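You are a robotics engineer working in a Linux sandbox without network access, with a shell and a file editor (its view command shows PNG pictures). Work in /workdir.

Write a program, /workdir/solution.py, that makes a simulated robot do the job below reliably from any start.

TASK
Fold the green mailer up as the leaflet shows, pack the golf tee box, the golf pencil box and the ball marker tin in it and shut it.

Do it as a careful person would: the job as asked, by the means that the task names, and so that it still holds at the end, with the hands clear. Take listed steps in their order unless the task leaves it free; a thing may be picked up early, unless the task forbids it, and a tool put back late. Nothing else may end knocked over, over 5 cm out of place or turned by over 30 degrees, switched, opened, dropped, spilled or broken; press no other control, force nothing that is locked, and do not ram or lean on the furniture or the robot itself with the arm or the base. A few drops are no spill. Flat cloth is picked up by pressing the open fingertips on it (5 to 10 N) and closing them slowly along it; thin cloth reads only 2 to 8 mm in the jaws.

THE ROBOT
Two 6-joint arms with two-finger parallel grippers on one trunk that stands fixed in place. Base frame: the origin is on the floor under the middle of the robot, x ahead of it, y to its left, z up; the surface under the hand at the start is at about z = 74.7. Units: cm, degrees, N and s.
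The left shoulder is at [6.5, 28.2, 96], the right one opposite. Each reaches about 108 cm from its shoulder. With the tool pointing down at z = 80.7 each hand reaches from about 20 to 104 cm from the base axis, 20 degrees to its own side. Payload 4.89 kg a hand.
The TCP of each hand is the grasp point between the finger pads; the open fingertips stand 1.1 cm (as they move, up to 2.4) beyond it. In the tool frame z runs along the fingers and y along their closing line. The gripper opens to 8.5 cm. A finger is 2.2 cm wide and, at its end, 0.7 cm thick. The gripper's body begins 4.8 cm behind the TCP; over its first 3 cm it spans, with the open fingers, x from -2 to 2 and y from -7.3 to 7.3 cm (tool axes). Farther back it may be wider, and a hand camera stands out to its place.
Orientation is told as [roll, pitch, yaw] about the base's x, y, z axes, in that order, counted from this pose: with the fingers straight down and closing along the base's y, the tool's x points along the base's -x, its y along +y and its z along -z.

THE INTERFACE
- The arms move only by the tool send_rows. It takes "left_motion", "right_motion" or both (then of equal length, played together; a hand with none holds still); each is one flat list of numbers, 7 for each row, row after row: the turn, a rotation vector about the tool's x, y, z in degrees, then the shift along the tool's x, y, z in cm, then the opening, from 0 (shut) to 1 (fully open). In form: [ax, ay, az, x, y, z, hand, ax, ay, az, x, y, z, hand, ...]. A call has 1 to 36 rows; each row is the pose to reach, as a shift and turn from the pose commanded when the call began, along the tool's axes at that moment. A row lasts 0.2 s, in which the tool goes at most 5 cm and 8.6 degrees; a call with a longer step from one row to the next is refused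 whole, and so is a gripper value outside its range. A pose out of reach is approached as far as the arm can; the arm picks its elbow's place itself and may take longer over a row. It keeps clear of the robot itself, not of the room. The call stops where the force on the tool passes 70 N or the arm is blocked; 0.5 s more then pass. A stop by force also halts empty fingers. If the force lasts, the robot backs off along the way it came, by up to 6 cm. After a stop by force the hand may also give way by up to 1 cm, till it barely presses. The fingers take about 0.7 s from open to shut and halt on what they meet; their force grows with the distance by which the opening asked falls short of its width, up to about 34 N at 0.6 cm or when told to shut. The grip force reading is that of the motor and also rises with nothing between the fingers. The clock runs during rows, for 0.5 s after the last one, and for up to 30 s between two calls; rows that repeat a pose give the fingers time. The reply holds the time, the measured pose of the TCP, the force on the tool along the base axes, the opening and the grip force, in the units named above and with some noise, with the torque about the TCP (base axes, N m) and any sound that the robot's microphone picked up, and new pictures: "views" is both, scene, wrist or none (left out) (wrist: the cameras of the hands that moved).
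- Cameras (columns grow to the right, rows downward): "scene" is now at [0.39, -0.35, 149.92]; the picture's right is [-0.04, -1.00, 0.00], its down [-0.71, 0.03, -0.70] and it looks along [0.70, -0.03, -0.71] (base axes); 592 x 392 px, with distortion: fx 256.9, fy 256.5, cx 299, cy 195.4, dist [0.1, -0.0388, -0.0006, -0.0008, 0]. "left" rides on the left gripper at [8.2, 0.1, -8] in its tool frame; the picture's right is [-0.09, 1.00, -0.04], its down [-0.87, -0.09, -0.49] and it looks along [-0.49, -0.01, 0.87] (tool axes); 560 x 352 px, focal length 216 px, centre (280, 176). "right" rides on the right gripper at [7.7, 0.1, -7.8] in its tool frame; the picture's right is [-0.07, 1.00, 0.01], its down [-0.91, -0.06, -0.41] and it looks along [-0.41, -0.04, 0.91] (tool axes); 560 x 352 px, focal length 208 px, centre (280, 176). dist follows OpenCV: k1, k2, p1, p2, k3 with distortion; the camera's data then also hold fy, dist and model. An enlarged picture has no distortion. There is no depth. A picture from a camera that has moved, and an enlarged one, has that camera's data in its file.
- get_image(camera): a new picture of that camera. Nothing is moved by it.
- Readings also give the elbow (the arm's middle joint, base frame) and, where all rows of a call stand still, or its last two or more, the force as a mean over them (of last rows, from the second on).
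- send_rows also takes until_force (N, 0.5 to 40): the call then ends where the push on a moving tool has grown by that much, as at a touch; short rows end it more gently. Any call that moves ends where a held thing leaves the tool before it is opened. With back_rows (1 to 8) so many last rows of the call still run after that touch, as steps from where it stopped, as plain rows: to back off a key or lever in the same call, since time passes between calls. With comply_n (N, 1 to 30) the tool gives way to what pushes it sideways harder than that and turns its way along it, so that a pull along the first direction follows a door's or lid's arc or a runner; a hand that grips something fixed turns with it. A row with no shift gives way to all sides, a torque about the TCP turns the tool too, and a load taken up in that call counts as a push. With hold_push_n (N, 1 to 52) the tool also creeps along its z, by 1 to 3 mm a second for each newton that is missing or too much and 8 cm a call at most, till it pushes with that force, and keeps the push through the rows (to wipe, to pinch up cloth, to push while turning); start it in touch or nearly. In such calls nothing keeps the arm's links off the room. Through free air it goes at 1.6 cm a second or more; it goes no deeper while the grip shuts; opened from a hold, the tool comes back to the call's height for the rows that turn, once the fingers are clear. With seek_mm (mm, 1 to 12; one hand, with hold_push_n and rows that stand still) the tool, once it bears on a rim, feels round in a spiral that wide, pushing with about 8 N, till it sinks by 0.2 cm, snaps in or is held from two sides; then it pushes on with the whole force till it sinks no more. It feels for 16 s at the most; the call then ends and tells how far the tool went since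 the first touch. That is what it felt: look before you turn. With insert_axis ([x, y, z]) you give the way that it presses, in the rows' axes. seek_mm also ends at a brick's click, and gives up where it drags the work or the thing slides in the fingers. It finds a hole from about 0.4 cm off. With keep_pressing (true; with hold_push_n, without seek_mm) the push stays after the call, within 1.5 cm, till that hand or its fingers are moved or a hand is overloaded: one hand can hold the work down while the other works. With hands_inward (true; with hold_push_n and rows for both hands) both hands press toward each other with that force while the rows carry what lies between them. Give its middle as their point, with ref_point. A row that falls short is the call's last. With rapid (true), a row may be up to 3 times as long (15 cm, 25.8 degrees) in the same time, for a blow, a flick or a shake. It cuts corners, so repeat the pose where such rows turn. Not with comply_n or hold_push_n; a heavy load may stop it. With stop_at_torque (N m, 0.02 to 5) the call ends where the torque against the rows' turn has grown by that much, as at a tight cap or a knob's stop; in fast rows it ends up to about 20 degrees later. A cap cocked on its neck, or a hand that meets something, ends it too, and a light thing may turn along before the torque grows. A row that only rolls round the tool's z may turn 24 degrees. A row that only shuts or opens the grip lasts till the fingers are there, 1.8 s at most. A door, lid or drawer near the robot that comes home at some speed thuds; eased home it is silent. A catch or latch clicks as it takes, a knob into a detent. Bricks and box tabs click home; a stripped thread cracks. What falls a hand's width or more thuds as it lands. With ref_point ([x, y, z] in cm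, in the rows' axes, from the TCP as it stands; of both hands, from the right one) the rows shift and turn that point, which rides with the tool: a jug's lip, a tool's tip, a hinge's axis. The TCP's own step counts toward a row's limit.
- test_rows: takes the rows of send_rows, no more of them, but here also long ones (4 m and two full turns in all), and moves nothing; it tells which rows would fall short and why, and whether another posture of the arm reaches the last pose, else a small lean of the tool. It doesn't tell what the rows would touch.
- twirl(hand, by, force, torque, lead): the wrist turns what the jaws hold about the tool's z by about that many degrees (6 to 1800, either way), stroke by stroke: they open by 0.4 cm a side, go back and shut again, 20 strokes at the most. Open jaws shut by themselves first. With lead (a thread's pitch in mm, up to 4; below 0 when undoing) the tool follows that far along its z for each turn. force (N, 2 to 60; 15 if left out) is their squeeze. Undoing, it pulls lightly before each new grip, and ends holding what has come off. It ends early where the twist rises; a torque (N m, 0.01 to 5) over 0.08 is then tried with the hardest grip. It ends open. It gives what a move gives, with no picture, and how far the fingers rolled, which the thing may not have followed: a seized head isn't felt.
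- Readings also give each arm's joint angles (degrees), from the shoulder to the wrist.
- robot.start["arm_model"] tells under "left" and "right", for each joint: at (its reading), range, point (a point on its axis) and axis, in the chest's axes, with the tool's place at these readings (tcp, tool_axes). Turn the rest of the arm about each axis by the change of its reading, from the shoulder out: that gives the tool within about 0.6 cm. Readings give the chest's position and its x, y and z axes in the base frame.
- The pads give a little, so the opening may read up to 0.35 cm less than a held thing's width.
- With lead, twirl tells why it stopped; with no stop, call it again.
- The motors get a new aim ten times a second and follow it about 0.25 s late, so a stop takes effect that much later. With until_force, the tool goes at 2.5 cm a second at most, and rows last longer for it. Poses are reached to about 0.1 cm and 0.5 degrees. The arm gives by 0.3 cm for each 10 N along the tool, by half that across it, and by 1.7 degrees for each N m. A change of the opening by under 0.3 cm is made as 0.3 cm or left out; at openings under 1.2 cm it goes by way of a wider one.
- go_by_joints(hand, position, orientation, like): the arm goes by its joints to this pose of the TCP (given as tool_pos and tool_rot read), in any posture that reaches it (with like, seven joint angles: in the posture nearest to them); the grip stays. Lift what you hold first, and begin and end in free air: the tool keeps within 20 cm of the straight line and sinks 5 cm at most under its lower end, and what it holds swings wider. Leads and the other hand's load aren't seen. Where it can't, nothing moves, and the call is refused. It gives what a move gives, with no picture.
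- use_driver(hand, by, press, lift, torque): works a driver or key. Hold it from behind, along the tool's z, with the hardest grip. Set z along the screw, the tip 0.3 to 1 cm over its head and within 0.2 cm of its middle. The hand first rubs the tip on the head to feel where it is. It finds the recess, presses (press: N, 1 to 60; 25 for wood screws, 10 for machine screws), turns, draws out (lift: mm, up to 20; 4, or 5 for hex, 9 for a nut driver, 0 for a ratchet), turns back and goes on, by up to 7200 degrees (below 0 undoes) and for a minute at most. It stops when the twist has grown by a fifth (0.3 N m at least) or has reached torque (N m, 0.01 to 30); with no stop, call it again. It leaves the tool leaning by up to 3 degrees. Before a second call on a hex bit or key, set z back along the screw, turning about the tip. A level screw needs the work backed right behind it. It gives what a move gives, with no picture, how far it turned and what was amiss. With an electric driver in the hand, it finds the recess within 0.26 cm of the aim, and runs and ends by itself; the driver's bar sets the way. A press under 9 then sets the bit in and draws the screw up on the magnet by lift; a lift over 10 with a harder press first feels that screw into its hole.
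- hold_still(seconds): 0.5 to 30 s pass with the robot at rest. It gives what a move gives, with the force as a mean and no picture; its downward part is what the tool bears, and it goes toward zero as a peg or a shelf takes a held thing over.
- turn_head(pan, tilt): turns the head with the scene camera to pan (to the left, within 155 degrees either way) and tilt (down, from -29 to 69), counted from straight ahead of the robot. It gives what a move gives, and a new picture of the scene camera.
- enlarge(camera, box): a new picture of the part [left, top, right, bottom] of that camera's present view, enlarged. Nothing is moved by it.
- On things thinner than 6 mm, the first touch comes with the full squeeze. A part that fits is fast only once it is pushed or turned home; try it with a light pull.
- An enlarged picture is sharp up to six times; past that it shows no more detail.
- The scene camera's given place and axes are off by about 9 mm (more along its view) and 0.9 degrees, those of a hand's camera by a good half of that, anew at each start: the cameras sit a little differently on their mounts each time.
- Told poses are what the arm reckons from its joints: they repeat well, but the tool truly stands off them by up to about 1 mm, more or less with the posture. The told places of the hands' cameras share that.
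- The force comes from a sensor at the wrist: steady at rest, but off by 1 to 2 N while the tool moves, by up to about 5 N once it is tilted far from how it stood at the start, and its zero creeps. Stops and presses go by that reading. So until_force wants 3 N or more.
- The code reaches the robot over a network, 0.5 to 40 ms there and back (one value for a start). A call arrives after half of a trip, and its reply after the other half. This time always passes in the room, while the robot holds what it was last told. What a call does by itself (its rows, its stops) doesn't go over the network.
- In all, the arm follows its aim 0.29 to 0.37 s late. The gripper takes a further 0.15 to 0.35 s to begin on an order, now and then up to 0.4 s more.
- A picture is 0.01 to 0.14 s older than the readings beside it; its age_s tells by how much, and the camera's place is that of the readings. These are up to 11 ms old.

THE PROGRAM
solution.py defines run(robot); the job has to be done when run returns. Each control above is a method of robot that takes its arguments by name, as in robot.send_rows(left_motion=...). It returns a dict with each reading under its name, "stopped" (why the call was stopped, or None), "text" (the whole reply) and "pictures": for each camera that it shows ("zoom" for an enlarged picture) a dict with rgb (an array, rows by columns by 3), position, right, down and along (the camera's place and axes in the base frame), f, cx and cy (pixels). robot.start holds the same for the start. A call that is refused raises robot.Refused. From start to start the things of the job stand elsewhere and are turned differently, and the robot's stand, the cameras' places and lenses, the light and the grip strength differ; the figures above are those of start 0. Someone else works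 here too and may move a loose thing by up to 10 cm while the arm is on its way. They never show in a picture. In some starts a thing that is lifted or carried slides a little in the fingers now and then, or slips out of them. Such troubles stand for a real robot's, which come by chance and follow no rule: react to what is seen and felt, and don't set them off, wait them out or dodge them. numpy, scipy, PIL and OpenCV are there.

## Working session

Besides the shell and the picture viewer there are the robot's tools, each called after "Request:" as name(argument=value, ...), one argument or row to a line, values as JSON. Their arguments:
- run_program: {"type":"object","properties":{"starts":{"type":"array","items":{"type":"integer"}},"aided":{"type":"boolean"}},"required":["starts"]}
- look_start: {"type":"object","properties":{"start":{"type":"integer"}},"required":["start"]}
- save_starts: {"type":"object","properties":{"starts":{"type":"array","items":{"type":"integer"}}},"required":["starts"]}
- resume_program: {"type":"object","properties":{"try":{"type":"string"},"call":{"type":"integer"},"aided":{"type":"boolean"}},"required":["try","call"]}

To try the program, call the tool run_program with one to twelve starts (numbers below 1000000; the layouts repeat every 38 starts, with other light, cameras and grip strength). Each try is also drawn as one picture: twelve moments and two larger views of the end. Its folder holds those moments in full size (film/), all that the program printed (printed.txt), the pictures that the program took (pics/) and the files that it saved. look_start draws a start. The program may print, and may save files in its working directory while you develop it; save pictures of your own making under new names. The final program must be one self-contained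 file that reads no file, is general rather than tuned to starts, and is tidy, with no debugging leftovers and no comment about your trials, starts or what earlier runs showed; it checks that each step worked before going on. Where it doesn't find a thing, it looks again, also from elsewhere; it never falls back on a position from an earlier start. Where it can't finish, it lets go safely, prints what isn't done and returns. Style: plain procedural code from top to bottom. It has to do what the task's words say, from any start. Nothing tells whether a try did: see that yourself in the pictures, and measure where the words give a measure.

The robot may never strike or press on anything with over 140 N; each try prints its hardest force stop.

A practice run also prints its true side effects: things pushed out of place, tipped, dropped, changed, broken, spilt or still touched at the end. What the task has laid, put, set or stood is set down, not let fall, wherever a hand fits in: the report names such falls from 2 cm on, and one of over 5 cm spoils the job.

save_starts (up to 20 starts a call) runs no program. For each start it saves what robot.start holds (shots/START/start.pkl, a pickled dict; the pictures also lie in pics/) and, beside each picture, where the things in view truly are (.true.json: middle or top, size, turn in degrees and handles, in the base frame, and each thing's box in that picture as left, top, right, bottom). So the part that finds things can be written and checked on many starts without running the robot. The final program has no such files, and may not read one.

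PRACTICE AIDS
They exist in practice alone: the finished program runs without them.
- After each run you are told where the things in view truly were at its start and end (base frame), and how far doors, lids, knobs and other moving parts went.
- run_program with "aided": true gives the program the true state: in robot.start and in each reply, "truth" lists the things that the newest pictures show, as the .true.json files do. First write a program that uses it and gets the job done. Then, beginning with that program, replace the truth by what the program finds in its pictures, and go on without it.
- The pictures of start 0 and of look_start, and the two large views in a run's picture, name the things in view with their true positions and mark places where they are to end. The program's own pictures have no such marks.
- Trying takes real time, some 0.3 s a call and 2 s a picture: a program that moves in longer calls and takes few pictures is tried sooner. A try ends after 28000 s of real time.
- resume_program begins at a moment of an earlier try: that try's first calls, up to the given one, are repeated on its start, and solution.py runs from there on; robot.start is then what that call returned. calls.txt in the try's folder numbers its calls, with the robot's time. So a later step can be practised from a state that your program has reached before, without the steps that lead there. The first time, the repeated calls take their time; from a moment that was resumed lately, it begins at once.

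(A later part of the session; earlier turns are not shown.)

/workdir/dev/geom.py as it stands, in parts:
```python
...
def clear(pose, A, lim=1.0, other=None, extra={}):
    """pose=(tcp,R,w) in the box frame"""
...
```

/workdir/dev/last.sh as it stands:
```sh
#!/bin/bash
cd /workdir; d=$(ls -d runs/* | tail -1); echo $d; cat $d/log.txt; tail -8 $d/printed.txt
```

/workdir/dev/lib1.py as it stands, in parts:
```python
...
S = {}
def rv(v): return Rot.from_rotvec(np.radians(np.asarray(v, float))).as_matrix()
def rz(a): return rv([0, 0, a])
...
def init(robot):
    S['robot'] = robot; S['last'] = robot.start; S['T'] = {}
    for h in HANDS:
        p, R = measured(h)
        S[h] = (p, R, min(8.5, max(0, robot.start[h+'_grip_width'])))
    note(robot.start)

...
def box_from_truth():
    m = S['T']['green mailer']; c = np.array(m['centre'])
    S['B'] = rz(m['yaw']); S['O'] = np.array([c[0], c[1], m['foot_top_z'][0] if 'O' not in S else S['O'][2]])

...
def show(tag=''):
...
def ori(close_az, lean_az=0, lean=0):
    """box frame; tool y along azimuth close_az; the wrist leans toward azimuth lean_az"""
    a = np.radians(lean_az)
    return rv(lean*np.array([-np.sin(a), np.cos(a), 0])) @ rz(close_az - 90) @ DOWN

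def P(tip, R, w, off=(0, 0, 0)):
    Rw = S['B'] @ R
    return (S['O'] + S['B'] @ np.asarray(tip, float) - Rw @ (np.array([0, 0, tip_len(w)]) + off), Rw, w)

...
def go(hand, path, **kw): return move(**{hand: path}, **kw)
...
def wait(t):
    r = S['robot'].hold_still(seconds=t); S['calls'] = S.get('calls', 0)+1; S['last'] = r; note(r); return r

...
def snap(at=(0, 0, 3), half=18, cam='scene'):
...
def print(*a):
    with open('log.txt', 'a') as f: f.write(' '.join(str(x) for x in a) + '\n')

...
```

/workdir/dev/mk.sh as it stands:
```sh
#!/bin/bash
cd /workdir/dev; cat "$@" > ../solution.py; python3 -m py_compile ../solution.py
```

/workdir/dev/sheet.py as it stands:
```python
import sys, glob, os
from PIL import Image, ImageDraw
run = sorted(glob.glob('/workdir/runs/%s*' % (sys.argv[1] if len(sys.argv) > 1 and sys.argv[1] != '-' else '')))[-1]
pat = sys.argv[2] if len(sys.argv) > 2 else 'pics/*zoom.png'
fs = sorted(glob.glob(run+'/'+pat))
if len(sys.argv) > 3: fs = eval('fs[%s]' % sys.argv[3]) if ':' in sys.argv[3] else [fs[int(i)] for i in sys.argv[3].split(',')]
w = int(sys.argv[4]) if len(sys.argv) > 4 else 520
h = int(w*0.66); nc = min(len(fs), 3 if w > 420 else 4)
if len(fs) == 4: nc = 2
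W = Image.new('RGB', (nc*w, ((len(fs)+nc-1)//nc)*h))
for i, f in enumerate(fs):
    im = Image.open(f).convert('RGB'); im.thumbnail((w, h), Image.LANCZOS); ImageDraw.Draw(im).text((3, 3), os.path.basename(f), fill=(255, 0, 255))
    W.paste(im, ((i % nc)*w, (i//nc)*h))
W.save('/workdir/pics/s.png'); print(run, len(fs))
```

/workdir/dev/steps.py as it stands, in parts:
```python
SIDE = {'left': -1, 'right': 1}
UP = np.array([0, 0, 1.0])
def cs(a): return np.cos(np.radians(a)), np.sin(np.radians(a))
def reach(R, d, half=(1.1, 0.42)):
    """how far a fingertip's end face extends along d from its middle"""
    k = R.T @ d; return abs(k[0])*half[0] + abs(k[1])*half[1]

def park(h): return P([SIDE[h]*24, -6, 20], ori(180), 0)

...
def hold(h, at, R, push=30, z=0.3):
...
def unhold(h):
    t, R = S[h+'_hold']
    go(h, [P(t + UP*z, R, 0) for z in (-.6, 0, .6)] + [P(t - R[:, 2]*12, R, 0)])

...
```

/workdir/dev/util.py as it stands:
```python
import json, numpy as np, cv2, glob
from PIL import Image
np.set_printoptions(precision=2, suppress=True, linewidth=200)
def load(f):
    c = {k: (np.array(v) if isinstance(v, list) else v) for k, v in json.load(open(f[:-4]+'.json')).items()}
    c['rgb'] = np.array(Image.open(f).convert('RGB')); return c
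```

```bash
cd /workdir; dev/last.sh; python3 dev/sheet.py 028 'pics/*zoom.png' -12: 400; ls start0/pics; python3 -c "
import json
d=json.load(open('shots/2/pics/'+sorted(__import__('os').listdir('shots/2/pics'))[0])) if 0 else None
import glob
for f in glob.glob('shots/2/pics/*scene*.true.json'):
    for t in json.load(open(f))['things']: print(t)
"
```

```text
runs/028_start2
wing 160 #144 L w0.32 F-0,0,7 R w0.00 F3,2,3 M-0.1,0.0,0.1 -85 t0 RLW=152 L=-3
wing 170 #146 L w0.32 F-0,1,6 R w0.00 F3,1,2 M-0.1,0.0,0.1 -85 t0 RLW=160 L=-4
wing 176 #148 L w0.32 F-0,1,7 R w0.00 F2,2,2 M-0.1,0.0,0.1 -85 t0 RLW=165 L=-4
wing rel #151 L w0.29 F1,1,7 R w0.00 F-0,0,-0 M0.0,0.0,0.1 -85 t0 RLW=99
wing 160 #160 L w0.00 F-0,-0,-2 R w3.36 F0,-0,8 M2.6,1.3,1.0 -97 t9 RLW=83
wing 170 #162 L w0.00 F-0,-0,-2 R w3.36 F0,-0,9 M2.6,1.3,0.9 -97 t8 RLW=83
wing 176 #164 L w0.00 F-1,-1,-1 R w3.36 F0,-1,9 M2.6,1.3,1.0 -97 t9 RLW=83
wing rel #167 L w0.00 F0,0,0 R w3.36 F-0,-1,8 M2.6,1.3,1.0 -97 t9 RLW=83
  stop stopped in row 2 (right hand): the held thing left the tool; the commanded pose is now the
wings #170 L w0.00 F0,0,0 R w0.00 F-1,0,1 M2.5,1.5,0.1 -98 t0 RLW=83
hold #173 L w0.00 F-0,0,0 R w0.00 F2,-0,23 M0.0,0.0,0.1 -98 t0 RLW=83
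45 #176 L w0.00 F0,4,0 R w0.00 F1,0,22 M0.0,-0.1,0.1 -97 t0 RLW=90 L=42
85 #178 L w0.00 F1,2,3 R w0.00 F2,-0,22 M0.0,-0.1,0.1 -97 t0 RLW=92 L=82 LLW=-26
83 60 #183 L w0.00 F0,-5,3 R w0.00 F2,2,22 M-0.0,0.1,0.1 -98 t0 TF=40 RLW=92 L=87
72 84 #186 L w0.00 F-0,-2,1 R w0.00 F1,4,21 M0.0,0.4,0.1 -100 t0 TF=24 RLW=92 L=88 LLW=-30
52 103 #189 L w0.00 F0,0,-0 R w0.00 F1,4,22 M0.0,0.4,0.1 -100 t0 RLW=92 TF=20 L=75 LLW=-23
48 112 #191 L w0.00 F-1,0,-0 R w0.00 F1,4,22 M0.0,0.4,0.1 -100 t0 RLW=92 TF=20 L=73 LLW=-22
61 116 #195 L w0.00 F-0,1,1 R w0.00 F1,4,22 M0.0,0.4,0.1 -100 t0 TF=18 RLW=92 L=84 LLW=-28
rel #197 L w0.00 F-0,1,0 R w0.00 F2,4,21 M0.0,0.4,0.1 -100 t0 TF=18 RLW=92 L=81 LLW=-26
shut #199 L w0.00 F1,2,5 R w0.00 F1,4,22 M0.0,0.4,0.1 -100 t0 L=88 RLW=92 TF=17 LLW=-30
end #204 L w0.00 F0,1,1 R w0.00 F-0,0,0 M0.0,0.4,0.1 -100 t0 LLW=-15 RLW=92 TF=17
/workdir/runs/028_start2 12
000_left.json
000_left.png
000_right.json
000_right.png
000_scene.json
000_scene.png
{'name': 'green mailer', 'centre': [65.8, 23.6, 75.0], 'size': [17.6, 11.3, 0.3], 'yaw': -84.0, 'tilt': 0, 'foot_top_z': [74.9, 75.2], 'box': [230, 197, 276, 218]}
{'name': 'golf tee box', 'centre': [74.0, -23.8, 76.2], 'size': [8.0, 4.3, 1.9], 'yaw': 24.0, 'tilt': 0, 'foot_top_z': [75.3, 77.2], 'box': [360, 193, 380, 212]}
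{'name': 'green mailer inside', 'top': [66.2, 23.7, 75.2], 'size': [13.2, 8.6], 'yaw': -84.0}
{'name': 'golf pencil box', 'centre': [77.2, -15.3, 76.0], 'size': [9.5, 3.4, 1.5], 'yaw': -10.0, 'tilt': 0, 'foot_top_z': [75.3, 76.8], 'box': [342, 187, 354, 206]}
{'name': 'ball marker tin', 'centre': [74.9, -9.3, 76.2], 'size': [4.8, 4.8, 1.8], 'yaw': 42.0, 'tilt': 0, 'foot_top_z': [75.3, 77.0], 'box': [328, 193, 340, 203]}
{'name': 'green mailer left front ear', 'centre': [55.5, 33.6, 75.0], 'handles': [[55.7, 35.6, 75.0]], 'moves': 'turns', 'axis': [0.99, 0.1, 0.0], 'pivot': [55.6, 31.1, 75.0], 'now': -0.0, 'shut_open': [90.0, 0.0], 'box': [214, 217, 230, 231]}
{'name': 'green mailer front wall', 'centre': [56.5, 22.7, 75.0], 'moves': 'turns', 'axis': [-0.1, 0.99, 0.0], 'pivot': [60.1, 23.0, 75.0], 'now': 0.0, 'shut_open': [90.0, 0.0], 'box': [226, 217, 273, 233]}
{'name': 'green mailer left outer wall', 'centre': [64.5, 36.1, 75.0], 'moves': 'turns', 'axis': [0.99, 0.1, 0.0], 'pivot': [64.8, 32.4, 75.0], 'now': -0.0, 'shut_open': [90.0, 0.0], 'box': [211, 196, 234, 218]}
{'name': 'green mailer left wall top', 'centre': [64.1, 40.0, 75.0], 'moves': 'turns', 'axis': [0.99, 0.1, 0.0], 'pivot': [64.1, 39.7, 75.0], 'now': 0.0, 'shut_open': [90.0, 0.0], 'box': [210, 197, 217, 216]}
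{'name': 'gift tray', 'centre': [75.8, -16.1, 75.4], 'size': [16.0, 24.7, 1.0], 'yaw': 3.0, 'tilt': 0, 'foot_top_z': [74.9, 75.9], 'box': [321, 184, 383, 216]}
{'name': 'green mailer right front ear', 'centre': [57.8, 11.7, 75.0], 'handles': [[58.4, 9.9, 75.0]], 'moves': 'turns', 'axis': [-0.99, -0.1, 0.0], 'pivot': [57.3, 14.2, 75.0], 'now': -0.0, 'shut_open': [90.0, 0.0], 'box': [272, 218, 286, 233]}
{'name': 'green mailer left inner wall', 'centre': [63.7, 43.9, 75.0], 'handles': [[63.4, 46.7, 75.0]], 'moves': 'turns', 'axis': [0.99, 0.1, 0.0], 'pivot': [64.0, 40.3, 75.0], 'now': 0.0, 'shut_open': [90.0, 0.0], 'box': [192, 197, 216, 216]}
{'name': 'green mailer left back ear', 'centre': [73.7, 35.5, 75.0], 'handles': [[73.1, 37.4, 75.0]], 'moves': 'turns', 'axis': [0.99, 0.1, 0.0], 'pivot': [74.2, 33.0, 75.0], 'now': 0.0, 'shut_open': [90.0, 0.0], 'box': [224, 186, 239, 196]}
{'name': 'green mailer back wall', 'centre': [75.0, 24.6, 75.0], 'moves': 'turns', 'axis': [0.1, -0.99, 0.0], 'pivot': [71.4, 24.2, 75.0], 'now': -0.0, 'shut_open': [90.0, 0.0], 'box': [235, 185, 276, 198]}
{'name': 'green mailer right outer wall', 'centre': [67.1, 11.2, 75.0], 'moves': 'turns', 'axis': [-0.99, -0.1, 0.0], 'pivot': [66.7, 14.8, 75.0], 'now': -0.0, 'shut_open': [90.0, 0.0], 'box': [274, 198, 293, 219]}
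{'name': 'green mailer right inner wall', 'centre': [67.9, 3.3, 75.0], 'handles': [[68.2, 0.5, 75.0]], 'moves': 'turns', 'axis': [-0.99, -0.1, 0.0], 'pivot': [67.5, 6.9, 75.0], 'now': 0.0, 'shut_open': [90.0, 0.0], 'box': [294, 199, 312, 218]}
```

View /workdir/pics/s.png

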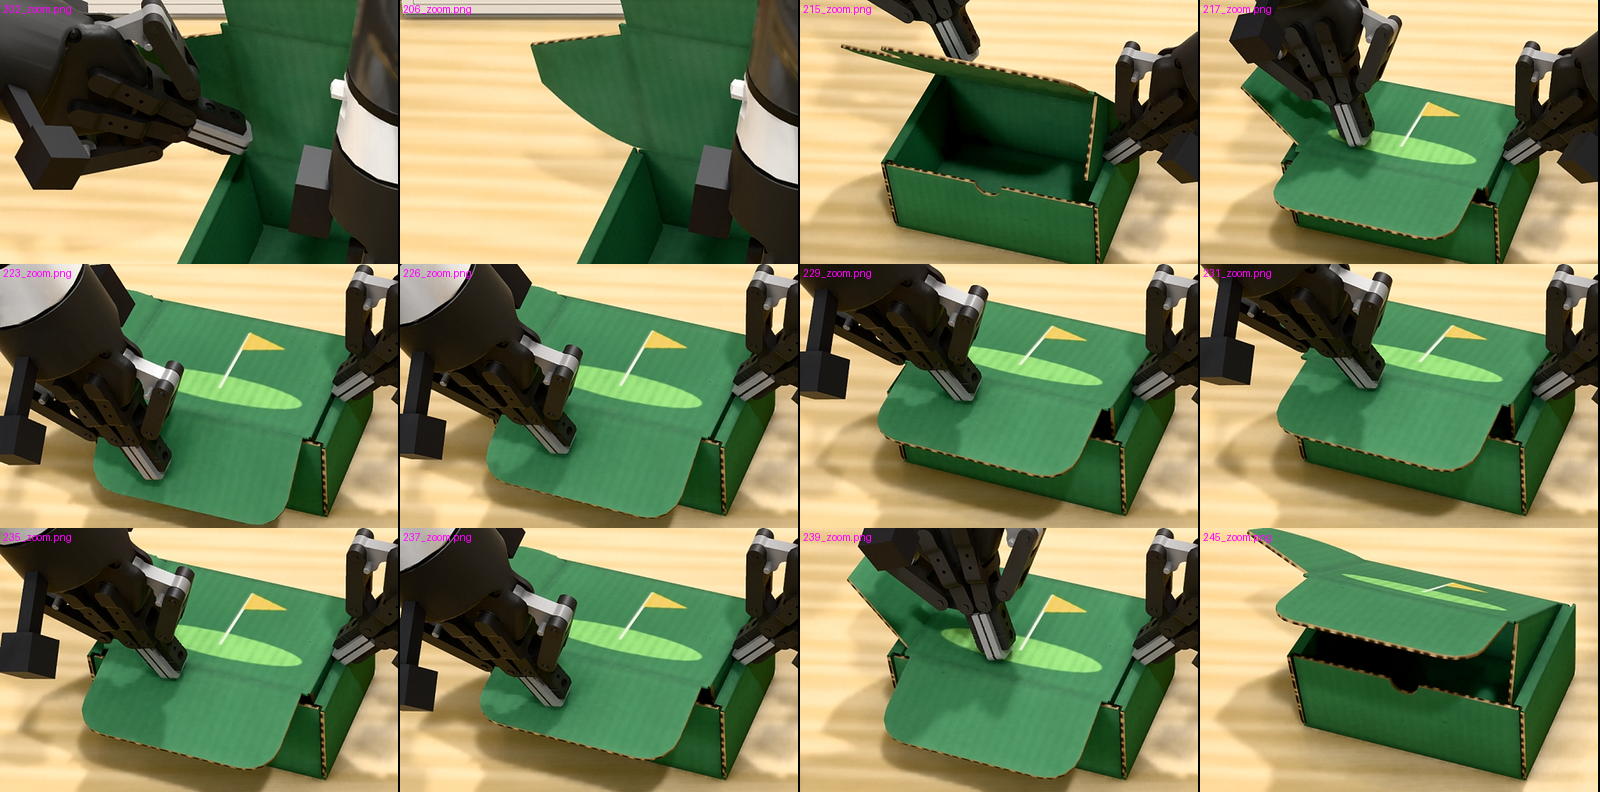

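```bash
cd /workdir/dev; cat > lid.py <<'EOF'

def grab_pose(h, w=0, up=0):
    s = SIDE[h]; return P([s*2.6, -5.65, 4.45+up], ori(180+90*s, 90-90*s, 4), w)
def grab(h):
    go(h, [grab_pose(h, 4, 9), grab_pose(h, 4)], step=3); go(h, [grab_pose(h, 2.5), grab_pose(h, 1)] + [grab_pose(h)]*3 + [grab_pose(h, 0, -.4)])
def ungrab(h):
    go(h, [grab_pose(h), grab_pose(h, 2), grab_pose(h, 4), grab_pose(h, 4, 6), P([SIDE[h]*6, -12, 17], ori(180+90*SIDE[h]), 4), park(h)], step=3)

def wing_push(h, a, back=0, out=0):
    s = SIDE[h]; c, sn = cs(a); n = np.array([-s*sn, -c, 0])
    R = rz(-s*np.interp(a, (60, 140), (0, 15))) @ ori(180, 90-90*s, 56)
    return P(np.array([s*(7.7+4.8*c+out), 5.65-4.8*sn, 13.2]) - n*(.15+back+reach(R, n)), R, 0)
def wing(h):
    push = lambda *a: wing_push(h, *a)
    go(h, [push(0, -6, 7), push(0, 2, 7), push(0, 2)])
    go(h, [push(a) for a in range(0, 31, 10)], step=1); show('wing 30')
    go(h, [push(a) for a in range(40, 151, 10)] + [push(157)], step=1); snap((0, 3, 10), 18); show('wing')
    wait(10)
    go(h, [push(a) for a in range(150, 59, -15)] + [push(60, 0, 7), park(h)], step=2); snap((0, 3, 10), 18); show('wing rel')

def tuck_point(phi, T, r, out=0):
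    c, s = cs(phi); c2, s2 = cs(phi + T)
    return np.array([0, 5.65-10.97*s-r*s2+out*c2, 7.43+10.97*c+r*c2+out*s2])
def tuck_grip(phi, T, w=0, r=3.5):
    return P(tuck_point(phi, T, r) + [1, 0, 0], rv([phi+T, 0, 0]) @ ori(90), w)
def straddle(phi, T, r, w=None):
    b = tuck_point(phi, T, r, .15)
    if w is None: w = 5.65 + .15/cs(phi)[0] - (b[2]-7.43)*np.tan(np.radians(phi)) - b[1]
    return P(b + [1, w/2, max(0, .42/np.tan(np.radians(phi+T)))*(phi+T < 90)], ori(90), w)

def crease_tuck():
    go('left', [P([-10, 0, 30], ori(90), 5), tuck_grip(0, 0, 5, 10), tuck_grip(0, 0, 5)], step=3)
    go('left', [tuck_grip(0, 0, w) for w in (3, 1.5, 0, 0, 0)]); show('pinch')
    for a in (1, 2, 3):
        go('left', [tuck_grip(-T/9, T) for T in range(a*32-28, a*32+1, 4)], step=1); snap((0, 3, 14), 20); show('tuck %d' % (a*32))
    wait(10)
    go('left', [tuck_grip(-T/9*(T-46)/50, T) for T in range(96, 45, -5)] + [tuck_grip(0, 46, w) for w in (1, 2, 4, 4)] + [tuck_grip(0, 46, 4, 11)], step=2); snap((0, 3, 14), 20); show('tuck rel')

def shut():
    go('left', [P([1, 3, 29], ori(90), 6.3), straddle(0, 30, 5.3, 6.3)], step=2)
    go('left', [straddle(T/20, T, 5.3, 6.3) for T in range(35, 81, 5)], step=1); snap((0, 0, 12), 18); show('80')
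    go('left', [straddle(T/20, T, 5.3, 6.3) for T in range(85, 111, 5)], step=1); snap((0, 0, 12), 18); show('110')
    for ps in ((8, 12, 16, 20, 25), (30, 35, 40, 45), (49, 53), (57, 61), (65, 69)):
        go('left', [straddle(p, np.interp(p, (57, 69), (114, 106)), np.interp(p, (8, 53, 69), (5.3, 3.8, 2.5))) for p in ps], step=.6); snap((0, 0, 9), 16); show('phi %d' % ps[-1])
    def tipA(v, z, w): return P([1, v-w/2, z], ori(90), w)
    go('left', [tipA(1.7, 9, w) for w in (7.5, 8, 8.5)] + [tipA(0, 9, 8.5), tipA(-2, 8.5, 8.5), tipA(-3.5, 8, 8.5)], step=.5); snap((0, 0, 9), 16); show('near')
    for z in (7.6, 7.3, 7):
        go('left', tipA(-3.5, z, 8.5), step=.2); snap((0, 0, 9), 16); show('z %.1f' % z)
    wait(10)
    go('left', [tipA(-3.5, 12, 8.5), park('left')], step=1.5); snap((0, 0, 9), 16); show('rel')
EOF
cat > r1.py <<'EOF'
def run(robot):
    init(robot); box_from_truth(); S['O'][2] = 74.9; S['calls'] = 136
    grab('left'); wing('right'); ungrab('left')
    grab('right'); wing('left'); ungrab('right'); show('wings'); box_from_truth()
    hold('right', (8.4, 0), ori(180, 0, 45), 22, 7.6); show('hold')
    crease_tuck()
    shut()
    unhold('right'); go('right', park('right')); wait(20); snap((0, -3, 8), 14); show('end')
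EOF
cat > chk.py <<'EOF'
import builtins, geom
exec(open('lib1.py').read()); exec(open('steps.py').read()); exec(open('lid.py').read())
print = builtins.print
S['B'] = np.eye(3); S['O'] = np.zeros(3)
TRAY = dict(front=90, back=90, **{n+k: 90 for n in 'LR' for k in ('fe', 'be', 'out', 'top', 'in')})
def ck(tag, pose, o=None, **A): print(tag, 'w%.1f' % pose[2], geom.clear(pose, {**TRAY, **A}, other=o))
if __name__ == '__main__':
    ck('grab', grab_pose('right', 4), Rwing=99); ck('grab', grab_pose('right', 4, 6), Rwing=99)
    ck('wing', wing_push('left', 150), grab_pose('right'), Lwing=150, Rwing=90)
    R = ori(180, 0, 45); H = P([8.4, 0, 7.6+reach(R, -UP)], R, 0)
    for p in (0, 30, 60, 90): ck('hold %d' % p, H, lid=p, Rwing=88, tuck=100)
    for T in (0, 48, 96): ck('grip %d' % T, tuck_grip(-T/9, T), H, lid=-T/9, tuck=T, Lwing=90, Rwing=90)
    for T in (40, 80, 110): ck('str %d' % T, straddle(T/20, T, 5.3, 6.3), H, lid=T/20, tuck=T, Lwing=90, Rwing=90)
    for p in (8, 25, 45, 53, 61, 69):
        T = np.interp(p, (57, 69), (114, 106)); q = straddle(p, T, np.interp(p, (8, 53, 69), (5.3, 3.8, 2.5))); ck('phi %d %s' % (p, q[0]), q, H, lid=p, tuck=T, Lwing=90, Rwing=90)
EOF
python3 chk.py; ./mk.sh lib1.py steps.py lid.py r1.py
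```

```text
grab w4.0 
grab w4.0 
wing w0.0 Lwing:pad 0.0
hold 0 w0.0 Rout:pad -0.1; Rtop:pad -0.1; Rin:pad 0.3; Rwing:fing 0.6
hold 30 w0.0 Rout:pad -0.1; Rtop:pad -0.1; Rin:pad 0.3; Rwing:pad -0.1
hold 60 w0.0 lid:fing 0.7; Rout:pad -0.1; Rtop:pad -0.1; Rin:pad 0.3; Rwing:pad -0.0
hold 90 w0.0 lid:pad 0.7; Rout:pad -0.1; Rtop:pad -0.1; Rin:pad 0.3; Rwing:pad 0.7
grip 0 w0.0 tuck:pad -0.2 (foll 0.8)
grip 48 w0.0 tuck:pad -0.2 (foll 0.8)
grip 96 w0.0 tuck:pad -0.2 (foll 0.8)
str 40 w6.3 tuck:pad -0.1
str 80 w6.3 tuck:pad -0.0
str 110 w6.3 tuck:pad 0.0
phi 8 [ 1.    2.1  17.71] w5.1 lid:pad 0.0; tuck:pad 0.0
phi 25 [ 1.    0.3  16.02] w5.0 lid:pad 0.0; tuck:pad 0.1
phi 45 [ 1.   -0.93 13.46] w5.6 lid:pad 0.0; tuck:pad 0.1
phi 53 [ 1.   -1.05 12.24] w6.1 lid:pad 0.0; tuck:pad 0.0
phi 61 [ 1.   -1.28 11.44] w6.5 lid:pad 0.0; tuck:pad 0.0
phi 69 [ 1.   -1.34 10.45] w7.2 lid:pad 0.0; tuck:pad 0.0
```

```bash
cd /workdir/dev; sed -i "s/(8.4, 0), ori(180, 0, 45)/(8.48, 0), ori(180, 0, 45)/" r1.py; ./mk.sh lib1.py steps.py lid.py r1.py
```

```text
(no output)
```

Request:
resume_program(
  try="027_start2",
  call=136,
  aided=true,
)

```text
start 2: the program ran to its end; ended at 547 s after 66 calls; force stops 0; side effects: none; picture: runs/029_start2/film.png
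truly, at the start (base frame, cm): green mailer middle [65.8, 23.6, 75.0], turned -84.0 degrees; golf tee box middle [74.0, -23.8, 76.2], turned 24.0 degrees; green mailer inside top [66.2, 23.7, 75.2], turned -84.0 degrees; golf pencil box middle [77.2, -15.3, 76.0], turned -10.0 degrees; ball marker tin middle [74.9, -9.3, 76.2], turned 42.0 degrees; green mailer left front ear middle [55.5, 33.6, 75.0], turned to -0.0 degrees (shut 90.0, open 0.0); green mailer front wall middle [56.5, 22.7, 75.0], turned to 0.0 degrees (shut 90.0, open 0.0); green mailer left outer wall middle [64.5, 36.1, 75.0], turned to -0.0 degrees (shut 90.0, open 0.0); green mailer left wall top middle [64.1, 40.0, 75.0], turned to 0.0 degrees (shut 90.0, open 0.0); gift tray middle [75.8, -16.1, 75.4], turned 3.0 degrees; green mailer right front ear middle [57.8, 11.7, 75.0], turned to -0.0 degrees (shut 90.0, open 0.0); green mailer left inner wall middle [63.7, 43.9, 75.0], turned to 0.0 degrees (shut 90.0, open 0.0); green mailer left back ear middle [73.7, 35.5, 75.0], turned to 0.0 degrees (shut 90.0, open 0.0); green mailer back wall middle [75.0, 24.6, 75.0], turned to -0.0 degrees (shut 90.0, open 0.0); green mailer right outer wall middle [67.1, 11.2, 75.0], turned to -0.0 degrees (shut 90.0, open 0.0); green mailer right inner wall middle [67.9, 3.3, 75.0], turned to 0.0 degrees (shut 90.0, open 0.0)
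truly, at the end (base frame, cm): green mailer middle [66.3, 24.1, 75.0], turned -85.0 degrees; golf tee box middle [73.4, -22.7, 76.2], turned 22.0 degrees; green mailer inside top [66.7, 24.1, 75.2], turned -85.0 degrees; golf pencil box middle [76.9, -14.2, 76.0], turned -13.0 degrees; ball marker tin middle [74.9, -8.2, 76.2], turned 40.0 degrees; green mailer left wall top middle [65.6, 32.6, 82.3], turned to 86.4 degrees (shut 90.0, open 0.0); green mailer right wall top middle [67.1, 15.6, 82.4], turned to 85.3 degrees (shut 90.0, open 0.0); green mailer left front ear middle [62.4, 32.3, 78.6], turned to 89.5 degrees (shut 90.0, open 0.0); green mailer left outer wall middle [65.6, 32.9, 78.7], turned to 89.6 degrees (shut 90.0, open 0.0); green mailer right front ear middle [64.0, 15.4, 78.6], turned to 89.5 degrees (shut 90.0, open 0.0); green mailer left lid wing middle [65.9, 31.8, 79.4], turned to 89.2 degrees (shut 90.0, open 0.0); green mailer right outer wall middle [67.1, 15.3, 78.7], turned to 89.6 degrees (shut 90.0, open 0.0); green mailer left inner wall middle [65.6, 32.2, 78.8], turned to 93.0 degrees (shut 90.0, open 0.0); green mailer right lid wing middle [67.2, 16.4, 79.4], turned to 89.4 degrees (shut 90.0, open 0.0); green mailer right inner wall middle [67.1, 16.0, 78.8], turned to 94.1 degrees (shut 90.0, open 0.0); green mailer right back ear middle [70.2, 15.9, 78.5], turned to 89.5 degrees (shut 90.0, open 0.0)
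truly, parts that move: green mailer left front ear turns from 90 (shut) to 0 (open) degrees: -0 at the start, -0 to 89.5 on the way, 89.5 at the end; green mailer front wall turns from 90 (shut) to 0 (open) degrees: 0 at the start, 0 to 91 on the way, 89.3 at the end; green mailer left outer wall turns from 90 (shut) to 0 (open) degrees: -0 at the start, -0 to 89.6 on the way, 89.6 at the end; green mailer left wall top turns from 90 (shut) to 0 (open) degrees: 0 at the start, 0 to 86.5 on the way, 86.4 at the end; green mailer right front ear turns from 90 (shut) to 0 (open) degrees: -0 at the start, -0 to 89.7 on the way, 89.5 at the end; green mailer left inner wall turns from 90 (shut) to 0 (open) degrees: 0 at the start, 0 to 93 on the way, 93 at the end; green mailer left back ear turns from 90 (shut) to 0 (open) degrees: 0 at the start, 0 to 0 on the way, 0 at the end; green mailer back wall turns from 90 (shut) to 0 (open) degrees: -0 at the start, -0 to 91.1 on the way, 91 at the end
```

```bash
cd /workdir; dev/last.sh; python3 dev/sheet.py - 'pics/*zoom.png' -20: 400
```

```text
runs/029_start2
wing 30 #140 L w0.29 F-1,-3,9 R w0.00 F4,5,3 M-0.0,-0.1,0.2 -85 t1 RLW=16 L=6
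wing #143 L w0.32 F-1,-1,9 R w0.00 F3,2,3 M-0.1,0.0,0.1 -85 t0 RLW=151
wing rel #146 L w0.32 F0,0,9 R w0.00 F-1,0,-0 M-0.1,0.0,0.1 -85 t0
wing 30 #151 L w0.00 F-1,2,-3 R w0.29 F0,-3,8 M-0.1,0.1,0.2 -85 t1 LLW=17 RLW=90
wing #153 L w0.00 F-1,-1,-1 R w0.32 F-1,1,7 M0.0,0.2,0.1 -86 t0 LLW=149
wing rel #156 L w0.00 F0,1,0 R w0.29 F-1,-0,7 M0.0,0.2,0.1 -85 t0 RLW=89
wings #157 L w0.00 F-0,0,0 R w0.00 F-1,-0,-0 M0.0,0.1,0.1 -85 t0 LLW=88 RLW=89
hold #161 L w0.00 F-0,0,1 R w0.00 F1,1,23 M-0.1,0.0,0.1 -85 t0 RLW=89 LLW=88
pinch #163 L w0.29 F0,1,0 R w0.00 F1,4,24 M-0.1,0.0,0.1 -85 t0 RLW=89 LLW=88
tuck 32 #165 L w0.29 F-1,-2,0 R w0.00 F2,2,24 M-0.1,0.0,0.1 -85 t0 TF=28 RLW=89 LLW=88
tuck 64 #167 L w0.29 F-2,-4,3 R w0.00 F1,2,24 M-0.1,0.0,0.1 -85 t0 TF=60 RLW=89 LLW=88
tuck 96 #169 L w0.29 F-1,-4,5 R w0.00 F1,2,24 M-0.1,0.0,0.1 -85 t0 TF=93 RLW=89 L=-5 LLW=88
tuck rel #172 L w4.00 F-1,-1,0 R w0.00 F2,3,22 M-0.1,0.0,0.1 -85 t0 RLW=89 TF=45 LLW=88
80 #175 L w6.35 F-0,0,2 R w0.00 F2,2,22 M-0.1,0.0,0.1 -85 t0 TF=81 RLW=89 L=4 LLW=88
110 #177 L w6.41 F-0,-1,2 R w0.00 F3,2,22 M-0.1,0.0,0.1 -85 t0 TF=109 RLW=89 L=5 LLW=88
phi 25 #179 L w4.99 F-1,1,5 R w0.00 F2,2,22 M-0.1,0.0,0.1 -85 t0 TF=112 RLW=89 L=22 LLW=88
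phi 45 #181 L w5.57 F-0,-0,7 R w0.00 F2,2,22 M-0.1,0.0,0.1 -85 t0 TF=112 RLW=89 L=40 LLW=88
phi 53 #183 L w6.21 F-1,-0,8 R w0.00 F3,2,22 M-0.1,0.0,0.1 -85 t0 RLW=89 TF=112 L=47 LLW=88
phi 61 #185 L w6.73 F-1,-0,7 R w0.00 F2,2,22 M-0.1,0.0,0.1 -85 t0 L=56 RLW=89 TF=109 LLW=89
phi 69 #187 L w7.48 F-0,1,5 R w0.00 F2,2,22 M-0.1,0.0,0.1 -85 t0 L=63 RLW=89 TF=107 LLW=89
near #189 L w8.53 F-1,1,2 R w0.00 F2,2,22 M-0.1,0.0,0.1 -85 t0 RLW=89 TF=93 L=86 LLW=89
z 7.6 #191 L w8.53 F-0,2,2 R w0.00 F2,1,22 M-0.1,0.0,0.1 -85 t0 TF=90 RLW=89 L=89
z 7.3 #193 L w8.53 F-0,1,2 R w0.00 F2,2,22 M-0.1,0.0,0.1 -85 t0 TF=89 RLW=89 L=91
z 7.0 #195 L w8.55 F-1,1,6 R w0.00 F2,2,22 M-0.1,0.0,0.1 -85 t0 TF=88 RLW=89 L=91
rel #198 L w0.00 F0,0,0 R w0.00 F3,2,22 M-0.1,0.0,0.1 -85 t0 RLW=89 L=91 TF=88 LLW=89
end #202 L w0.00 F0,0,0 R w0.00 F-1,0,0 M-0.2,-0.1,0.1 -85 t0 LLW=89 RLW=89
/workdir/runs/029_start2 20
```

View /workdir/pics/s.png

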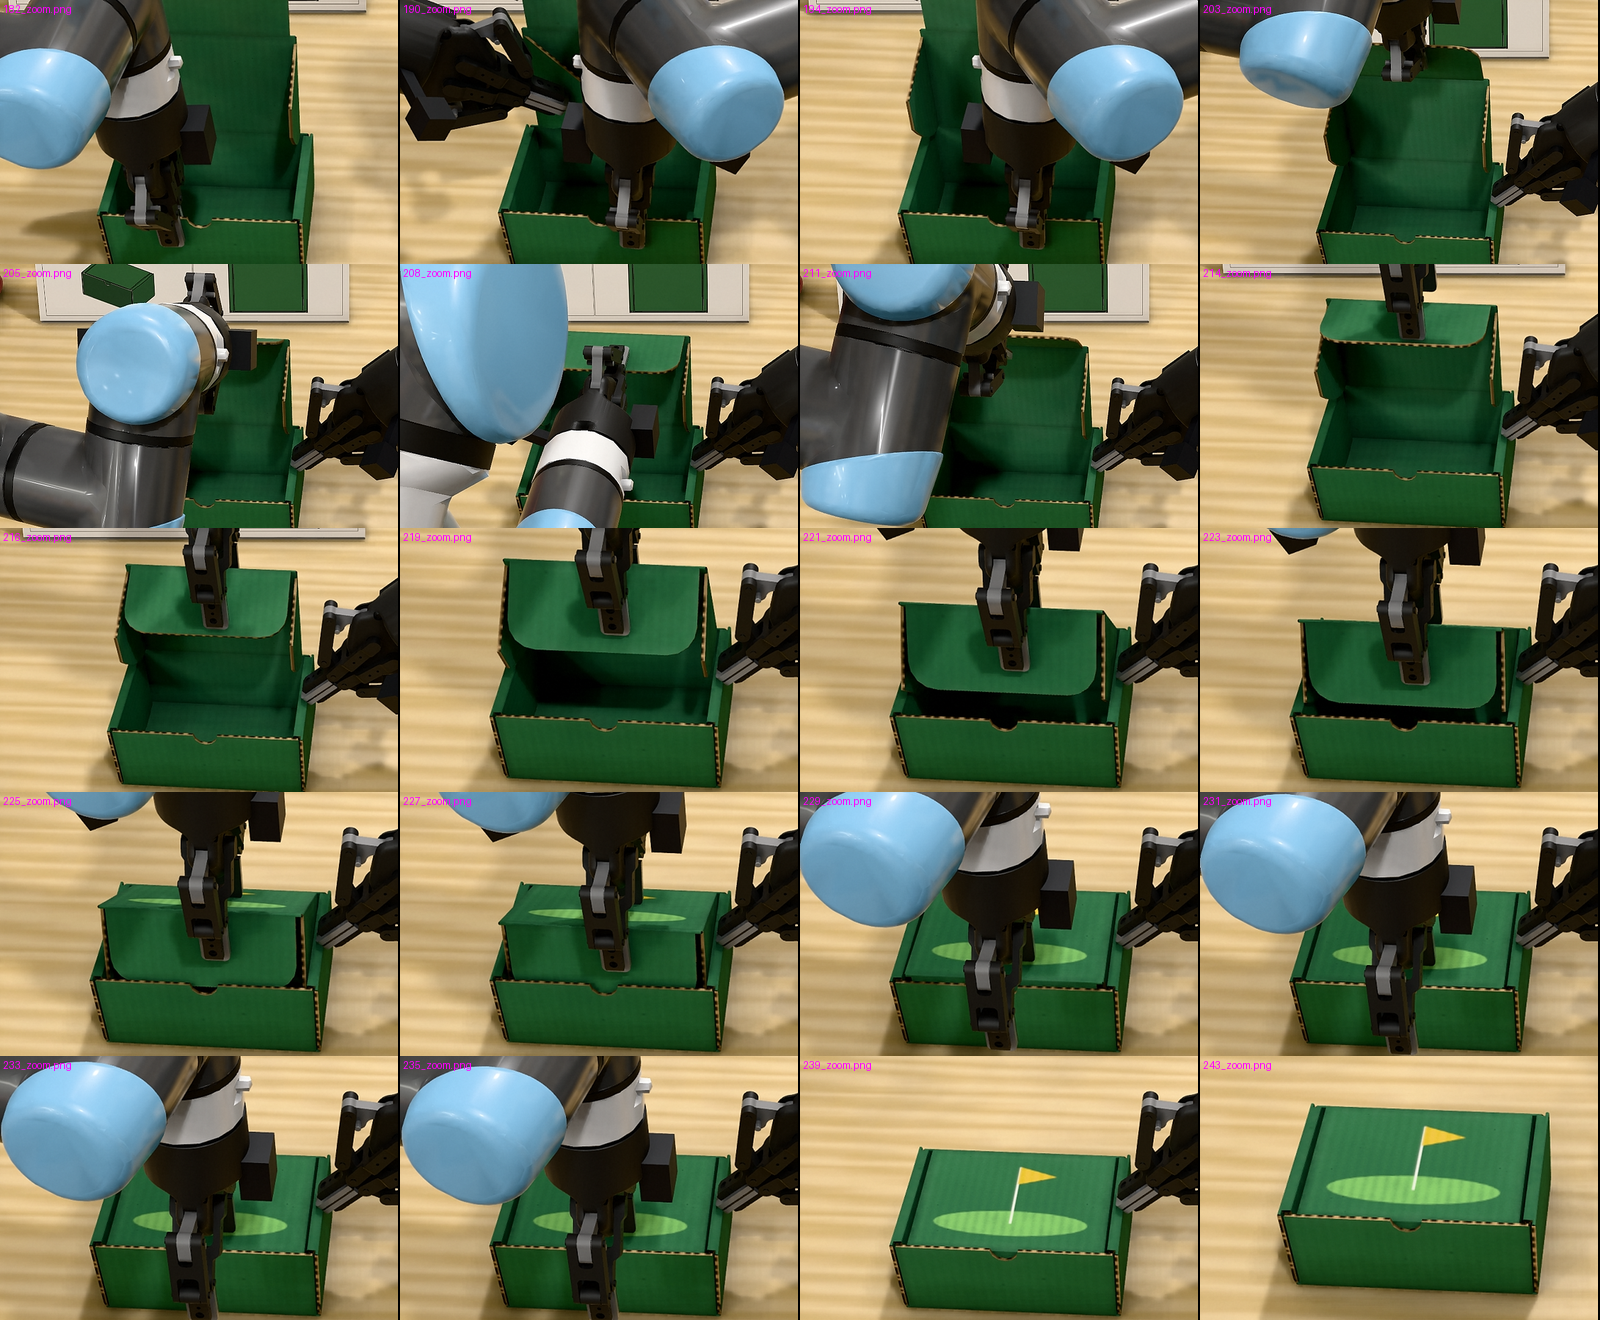

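```bash
cd /workdir/dev
cat rect.py; cd ..; python3 - <<'EOF'
import json,glob,pickle,numpy as np
for n in range(20):
    T={}
    for f in glob.glob('shots/%d/pics/*.true.json'%n):
        for t in json.load(open(f))['things']: T[t['name']]=t
    print(n,{k:(v['centre'][:2],v.get('yaw')) for k,v in T.items() if not k.startswith('green mailer ') and 'golf' not in k and 'tin' not in k})
s=pickle.load(open('shots/2/start.pkl','rb')); print(s.keys()); print({k:v for k,v in s['pictures']['scene'].items() if k!='rgb'}); print({k:v for k,v in s['pictures']['left'].items() if k!='rgb'})
EOF
```

```text
from util import *
fs = sorted(glob.glob('/workdir/runs/012_start19/pics/*zoom.png'))
a = np.radians(-79); B = np.array([[np.cos(a), -np.sin(a), 0], [np.sin(a), np.cos(a), 0], [0, 0, 1]]); O = np.array([48.4, 21.2, 75.1])
out = []
for f, (u0, u1, v0, v1) in zip(fs, [(-18, 2, -14, 1), (-18, 2, 2, 17), (-18, 2, 16, 31), (-27, -7, -7.5, 7.5)]):
    c = load(f); k = 40
    U, V = np.meshgrid(np.arange(u0, u1, 1/k), np.arange(v1, v0, -1/k))
    X = O + np.stack([U, V, 0*U], -1) @ B.T - c['position']; z = X @ c['along']
    im = cv2.remap(c['rgb'], (c['cx']+c['f']*(X@c['right'])/z).astype('f4'), (c['cy']+c['f']*(X@c['down'])/z).astype('f4'), cv2.INTER_CUBIC)
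    m = ((im[..., 1].astype(int)-im[..., 0]) > 0).astype('u1')
    cs, _ = cv2.findContours(m, cv2.RETR_LIST, cv2.CHAIN_APPROX_NONE)
    for q in cs:
        if cv2.contourArea(q) > 300:
            p = cv2.approxPolyDP(q, 2.5, True)[:, 0]; print(' '.join('(%.2f,%.2f)' % (u0+x/k, v1-y/k) for x, y in p))
    print()
    im = np.clip(im*1.5, 0, 255).astype('u1'); out.append(im)
Image.fromarray(np.vstack([np.hstack([out[2], out[1]]), np.hstack([out[3], out[0]])])).save('/workdir/pics/s.png')
0 {'green mailer': ([73.6, 21.6], -120.0), 'gift tray': ([69.5, -20.5], -125.0)}
1 {'green mailer': ([36.1, 13.9], -72.0), 'mailer leaflet': ([87.5, 16.7], -96.0), 'gift tray': ([43.3, -25.3], 177.0)}
2 {'green mailer': ([65.8, 23.6], -84.0), 'gift tray': ([75.8, -16.1], 3.0)}
3 {'green mailer': ([68.5, 24.7], -97.0), 'gift tray': ([76.1, -14.0], 154.0)}
4 {'green mailer': ([68.3, 25.2], -108.0), 'gift tray': ([77.8, -16.8], -4.0)}
5 {'green mailer': ([37.5, 24.6], -101.0), 'gift tray': ([45.0, -12.9], -166.0)}
6 {'green mailer': ([76.7, 17.2], -76.0), 'gift tray': ([54.2, -18.2], -146.0)}
7 {'green mailer': ([77.6, 24.3], -129.0), 'gift tray': ([71.4, -19.1], -178.0)}
8 {'green mailer': ([75.4, 25.1], -49.0), 'gift tray': ([85.3, -20.3], 129.0)}
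9 {'green mailer': ([38.0, 20.6], -105.0), 'gift tray': ([43.7, -16.1], 105.0)}
10 {'green mailer': ([41.3, 24.4], -98.0), 'gift tray': ([56.9, -5.6], -13.0)}
11 {'green mailer': ([69.2, 27.1], -82.0), 'gift tray': ([81.3, -19.4], 2.0)}
12 {'green mailer': ([71.9, 23.5], -118.0)}
13 {'green mailer': ([54.8, 29.8], -137.0), 'gift tray': ([47.2, -17.2], -110.0)}
14 {'green mailer': ([52.6, 21.2], -159.0), 'gift tray': ([51.7, -22.8], 56.0)}
15 {'green mailer': ([82.2, 27.2], -171.0), 'gift tray': ([68.9, -21.0], 113.0)}
16 {'green mailer': ([75.5, 27.6], -74.0), 'gift tray': ([67.4, -18.5], -178.0)}
17 {'green mailer': ([70.6, 16.7], -150.0), 'gift tray': ([51.7, -9.3], 118.0)}
18 {'green mailer': ([48.9, 22.9], -129.0), 'gift tray': ([54.5, -17.5], -101.0)}
19 {'green mailer': ([48.4, 21.2], -79.0), 'gift tray': ([44.7, -16.5], -69.0)}
dict_keys(['stopped', 'text', 'time', 'left_tool_pos', 'left_tool_rot', 'left_contact_force', 'left_torque', 'left_grip_width', 'left_grasp_force', 'left_joint angles', 'left_elbow', 'right_tool_pos', 'right_tool_rot', 'right_contact_force', 'right_torque', 'right_grip_width', 'right_grasp_force', 'right_joint angles', 'right_elbow', 'chest position', 'chest axes', 'head pan, tilt', 'pictures', 'arm_model'])
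{'position': array([  0.2 ,   1.06, 149.72]), 'right': array([ 0.1194, -0.9928,  0.    ]), 'down': array([-0.7233, -0.087 , -0.685 ]), 'along': array([ 0.6801,  0.0818, -0.7285]), 'f': 244.5, 'cx': 286.7, 'cy': 203.8, 'fy': 243.7, 'dist': array([ 0.0772, -0.0355,  0.0004, -0.0008,  0.    ]), 'model': 'radial', 'age_s': 0.042}
{'position': array([ 44.89,  29.13, 107.23]), 'right': array([0.026 , 0.9957, 0.0883]), 'down': array([ 0.881 , -0.0646,  0.4687]), 'along': array([ 0.4724,  0.0656, -0.8789]), 'f': 226.5, 'cx': 280.0, 'cy': 176.0, 'age_s': 0.019}
```

```bash
cd /workdir/dev; cat > top.py <<'EOF'
from util import *
import pickle, geom, sys
def proj(c, X):
    d = X-c['position']; z = d@c['along']; x = d@c['right']/z; y = d@c['down']/z; r2 = x*x+y*y
    g = 1+c['dist'][0]*r2+c['dist'][1]*r2*r2 if 'dist' in c else 1
    bad = (z < 1) | (r2 > 2.4)
    return np.where(bad, -9, c['cx']+c['f']*x*g), np.where(bad, -9, c['cy']+c.get('fy', c['f'])*y*g)
def truth(n):
    T = {}
    for f in glob.glob('/workdir/shots/%d/pics/*.true.json' % n):
        for t in json.load(open(f))['things']: T[t['name']] = t
    return T
if __name__ == '__main__':
    ims = []
    for n in range(20):
        s = pickle.load(open('/workdir/shots/%d/start.pkl' % n, 'rb')); c = s['pictures']['scene']; z = truth(n)['green mailer']['foot_top_z'][0]; k = 2.5
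        Y, X = np.meshgrid(np.arange(85, -45, -1/k), np.arange(135, 10, -1/k))
        u, v = proj(c, np.stack([X, Y, X*0+z], -1)); im = cv2.remap(c['rgb'], u.astype('f4'), v.astype('f4'), cv2.INTER_LINEAR)
        for x in range(20, 130, 20): cv2.line(im, (0, int((135-x)*k)), (8, int((135-x)*k)), (255, 0, 255)); cv2.putText(im, str(x), (9, int((135-x)*k)+3), 0, .3, (255, 0, 255))
        cv2.circle(im, (int((85-20)*k), int((135-60)*k)), 3, (255, 0, 255), -1); cv2.line(im, (int(85*k), 300), (int(85*k), 313), (255, 0, 255))
        cv2.putText(im, str(n), (290, 20), 0, .6, (0, 0, 255), 2); ims.append(im)
    Image.fromarray(np.vstack([np.hstack(ims[i:i+5]) for i in range(0, 20, 5)])).save('/workdir/pics/s.png')
EOF
python3 top.py
```

```text
(no output)
```

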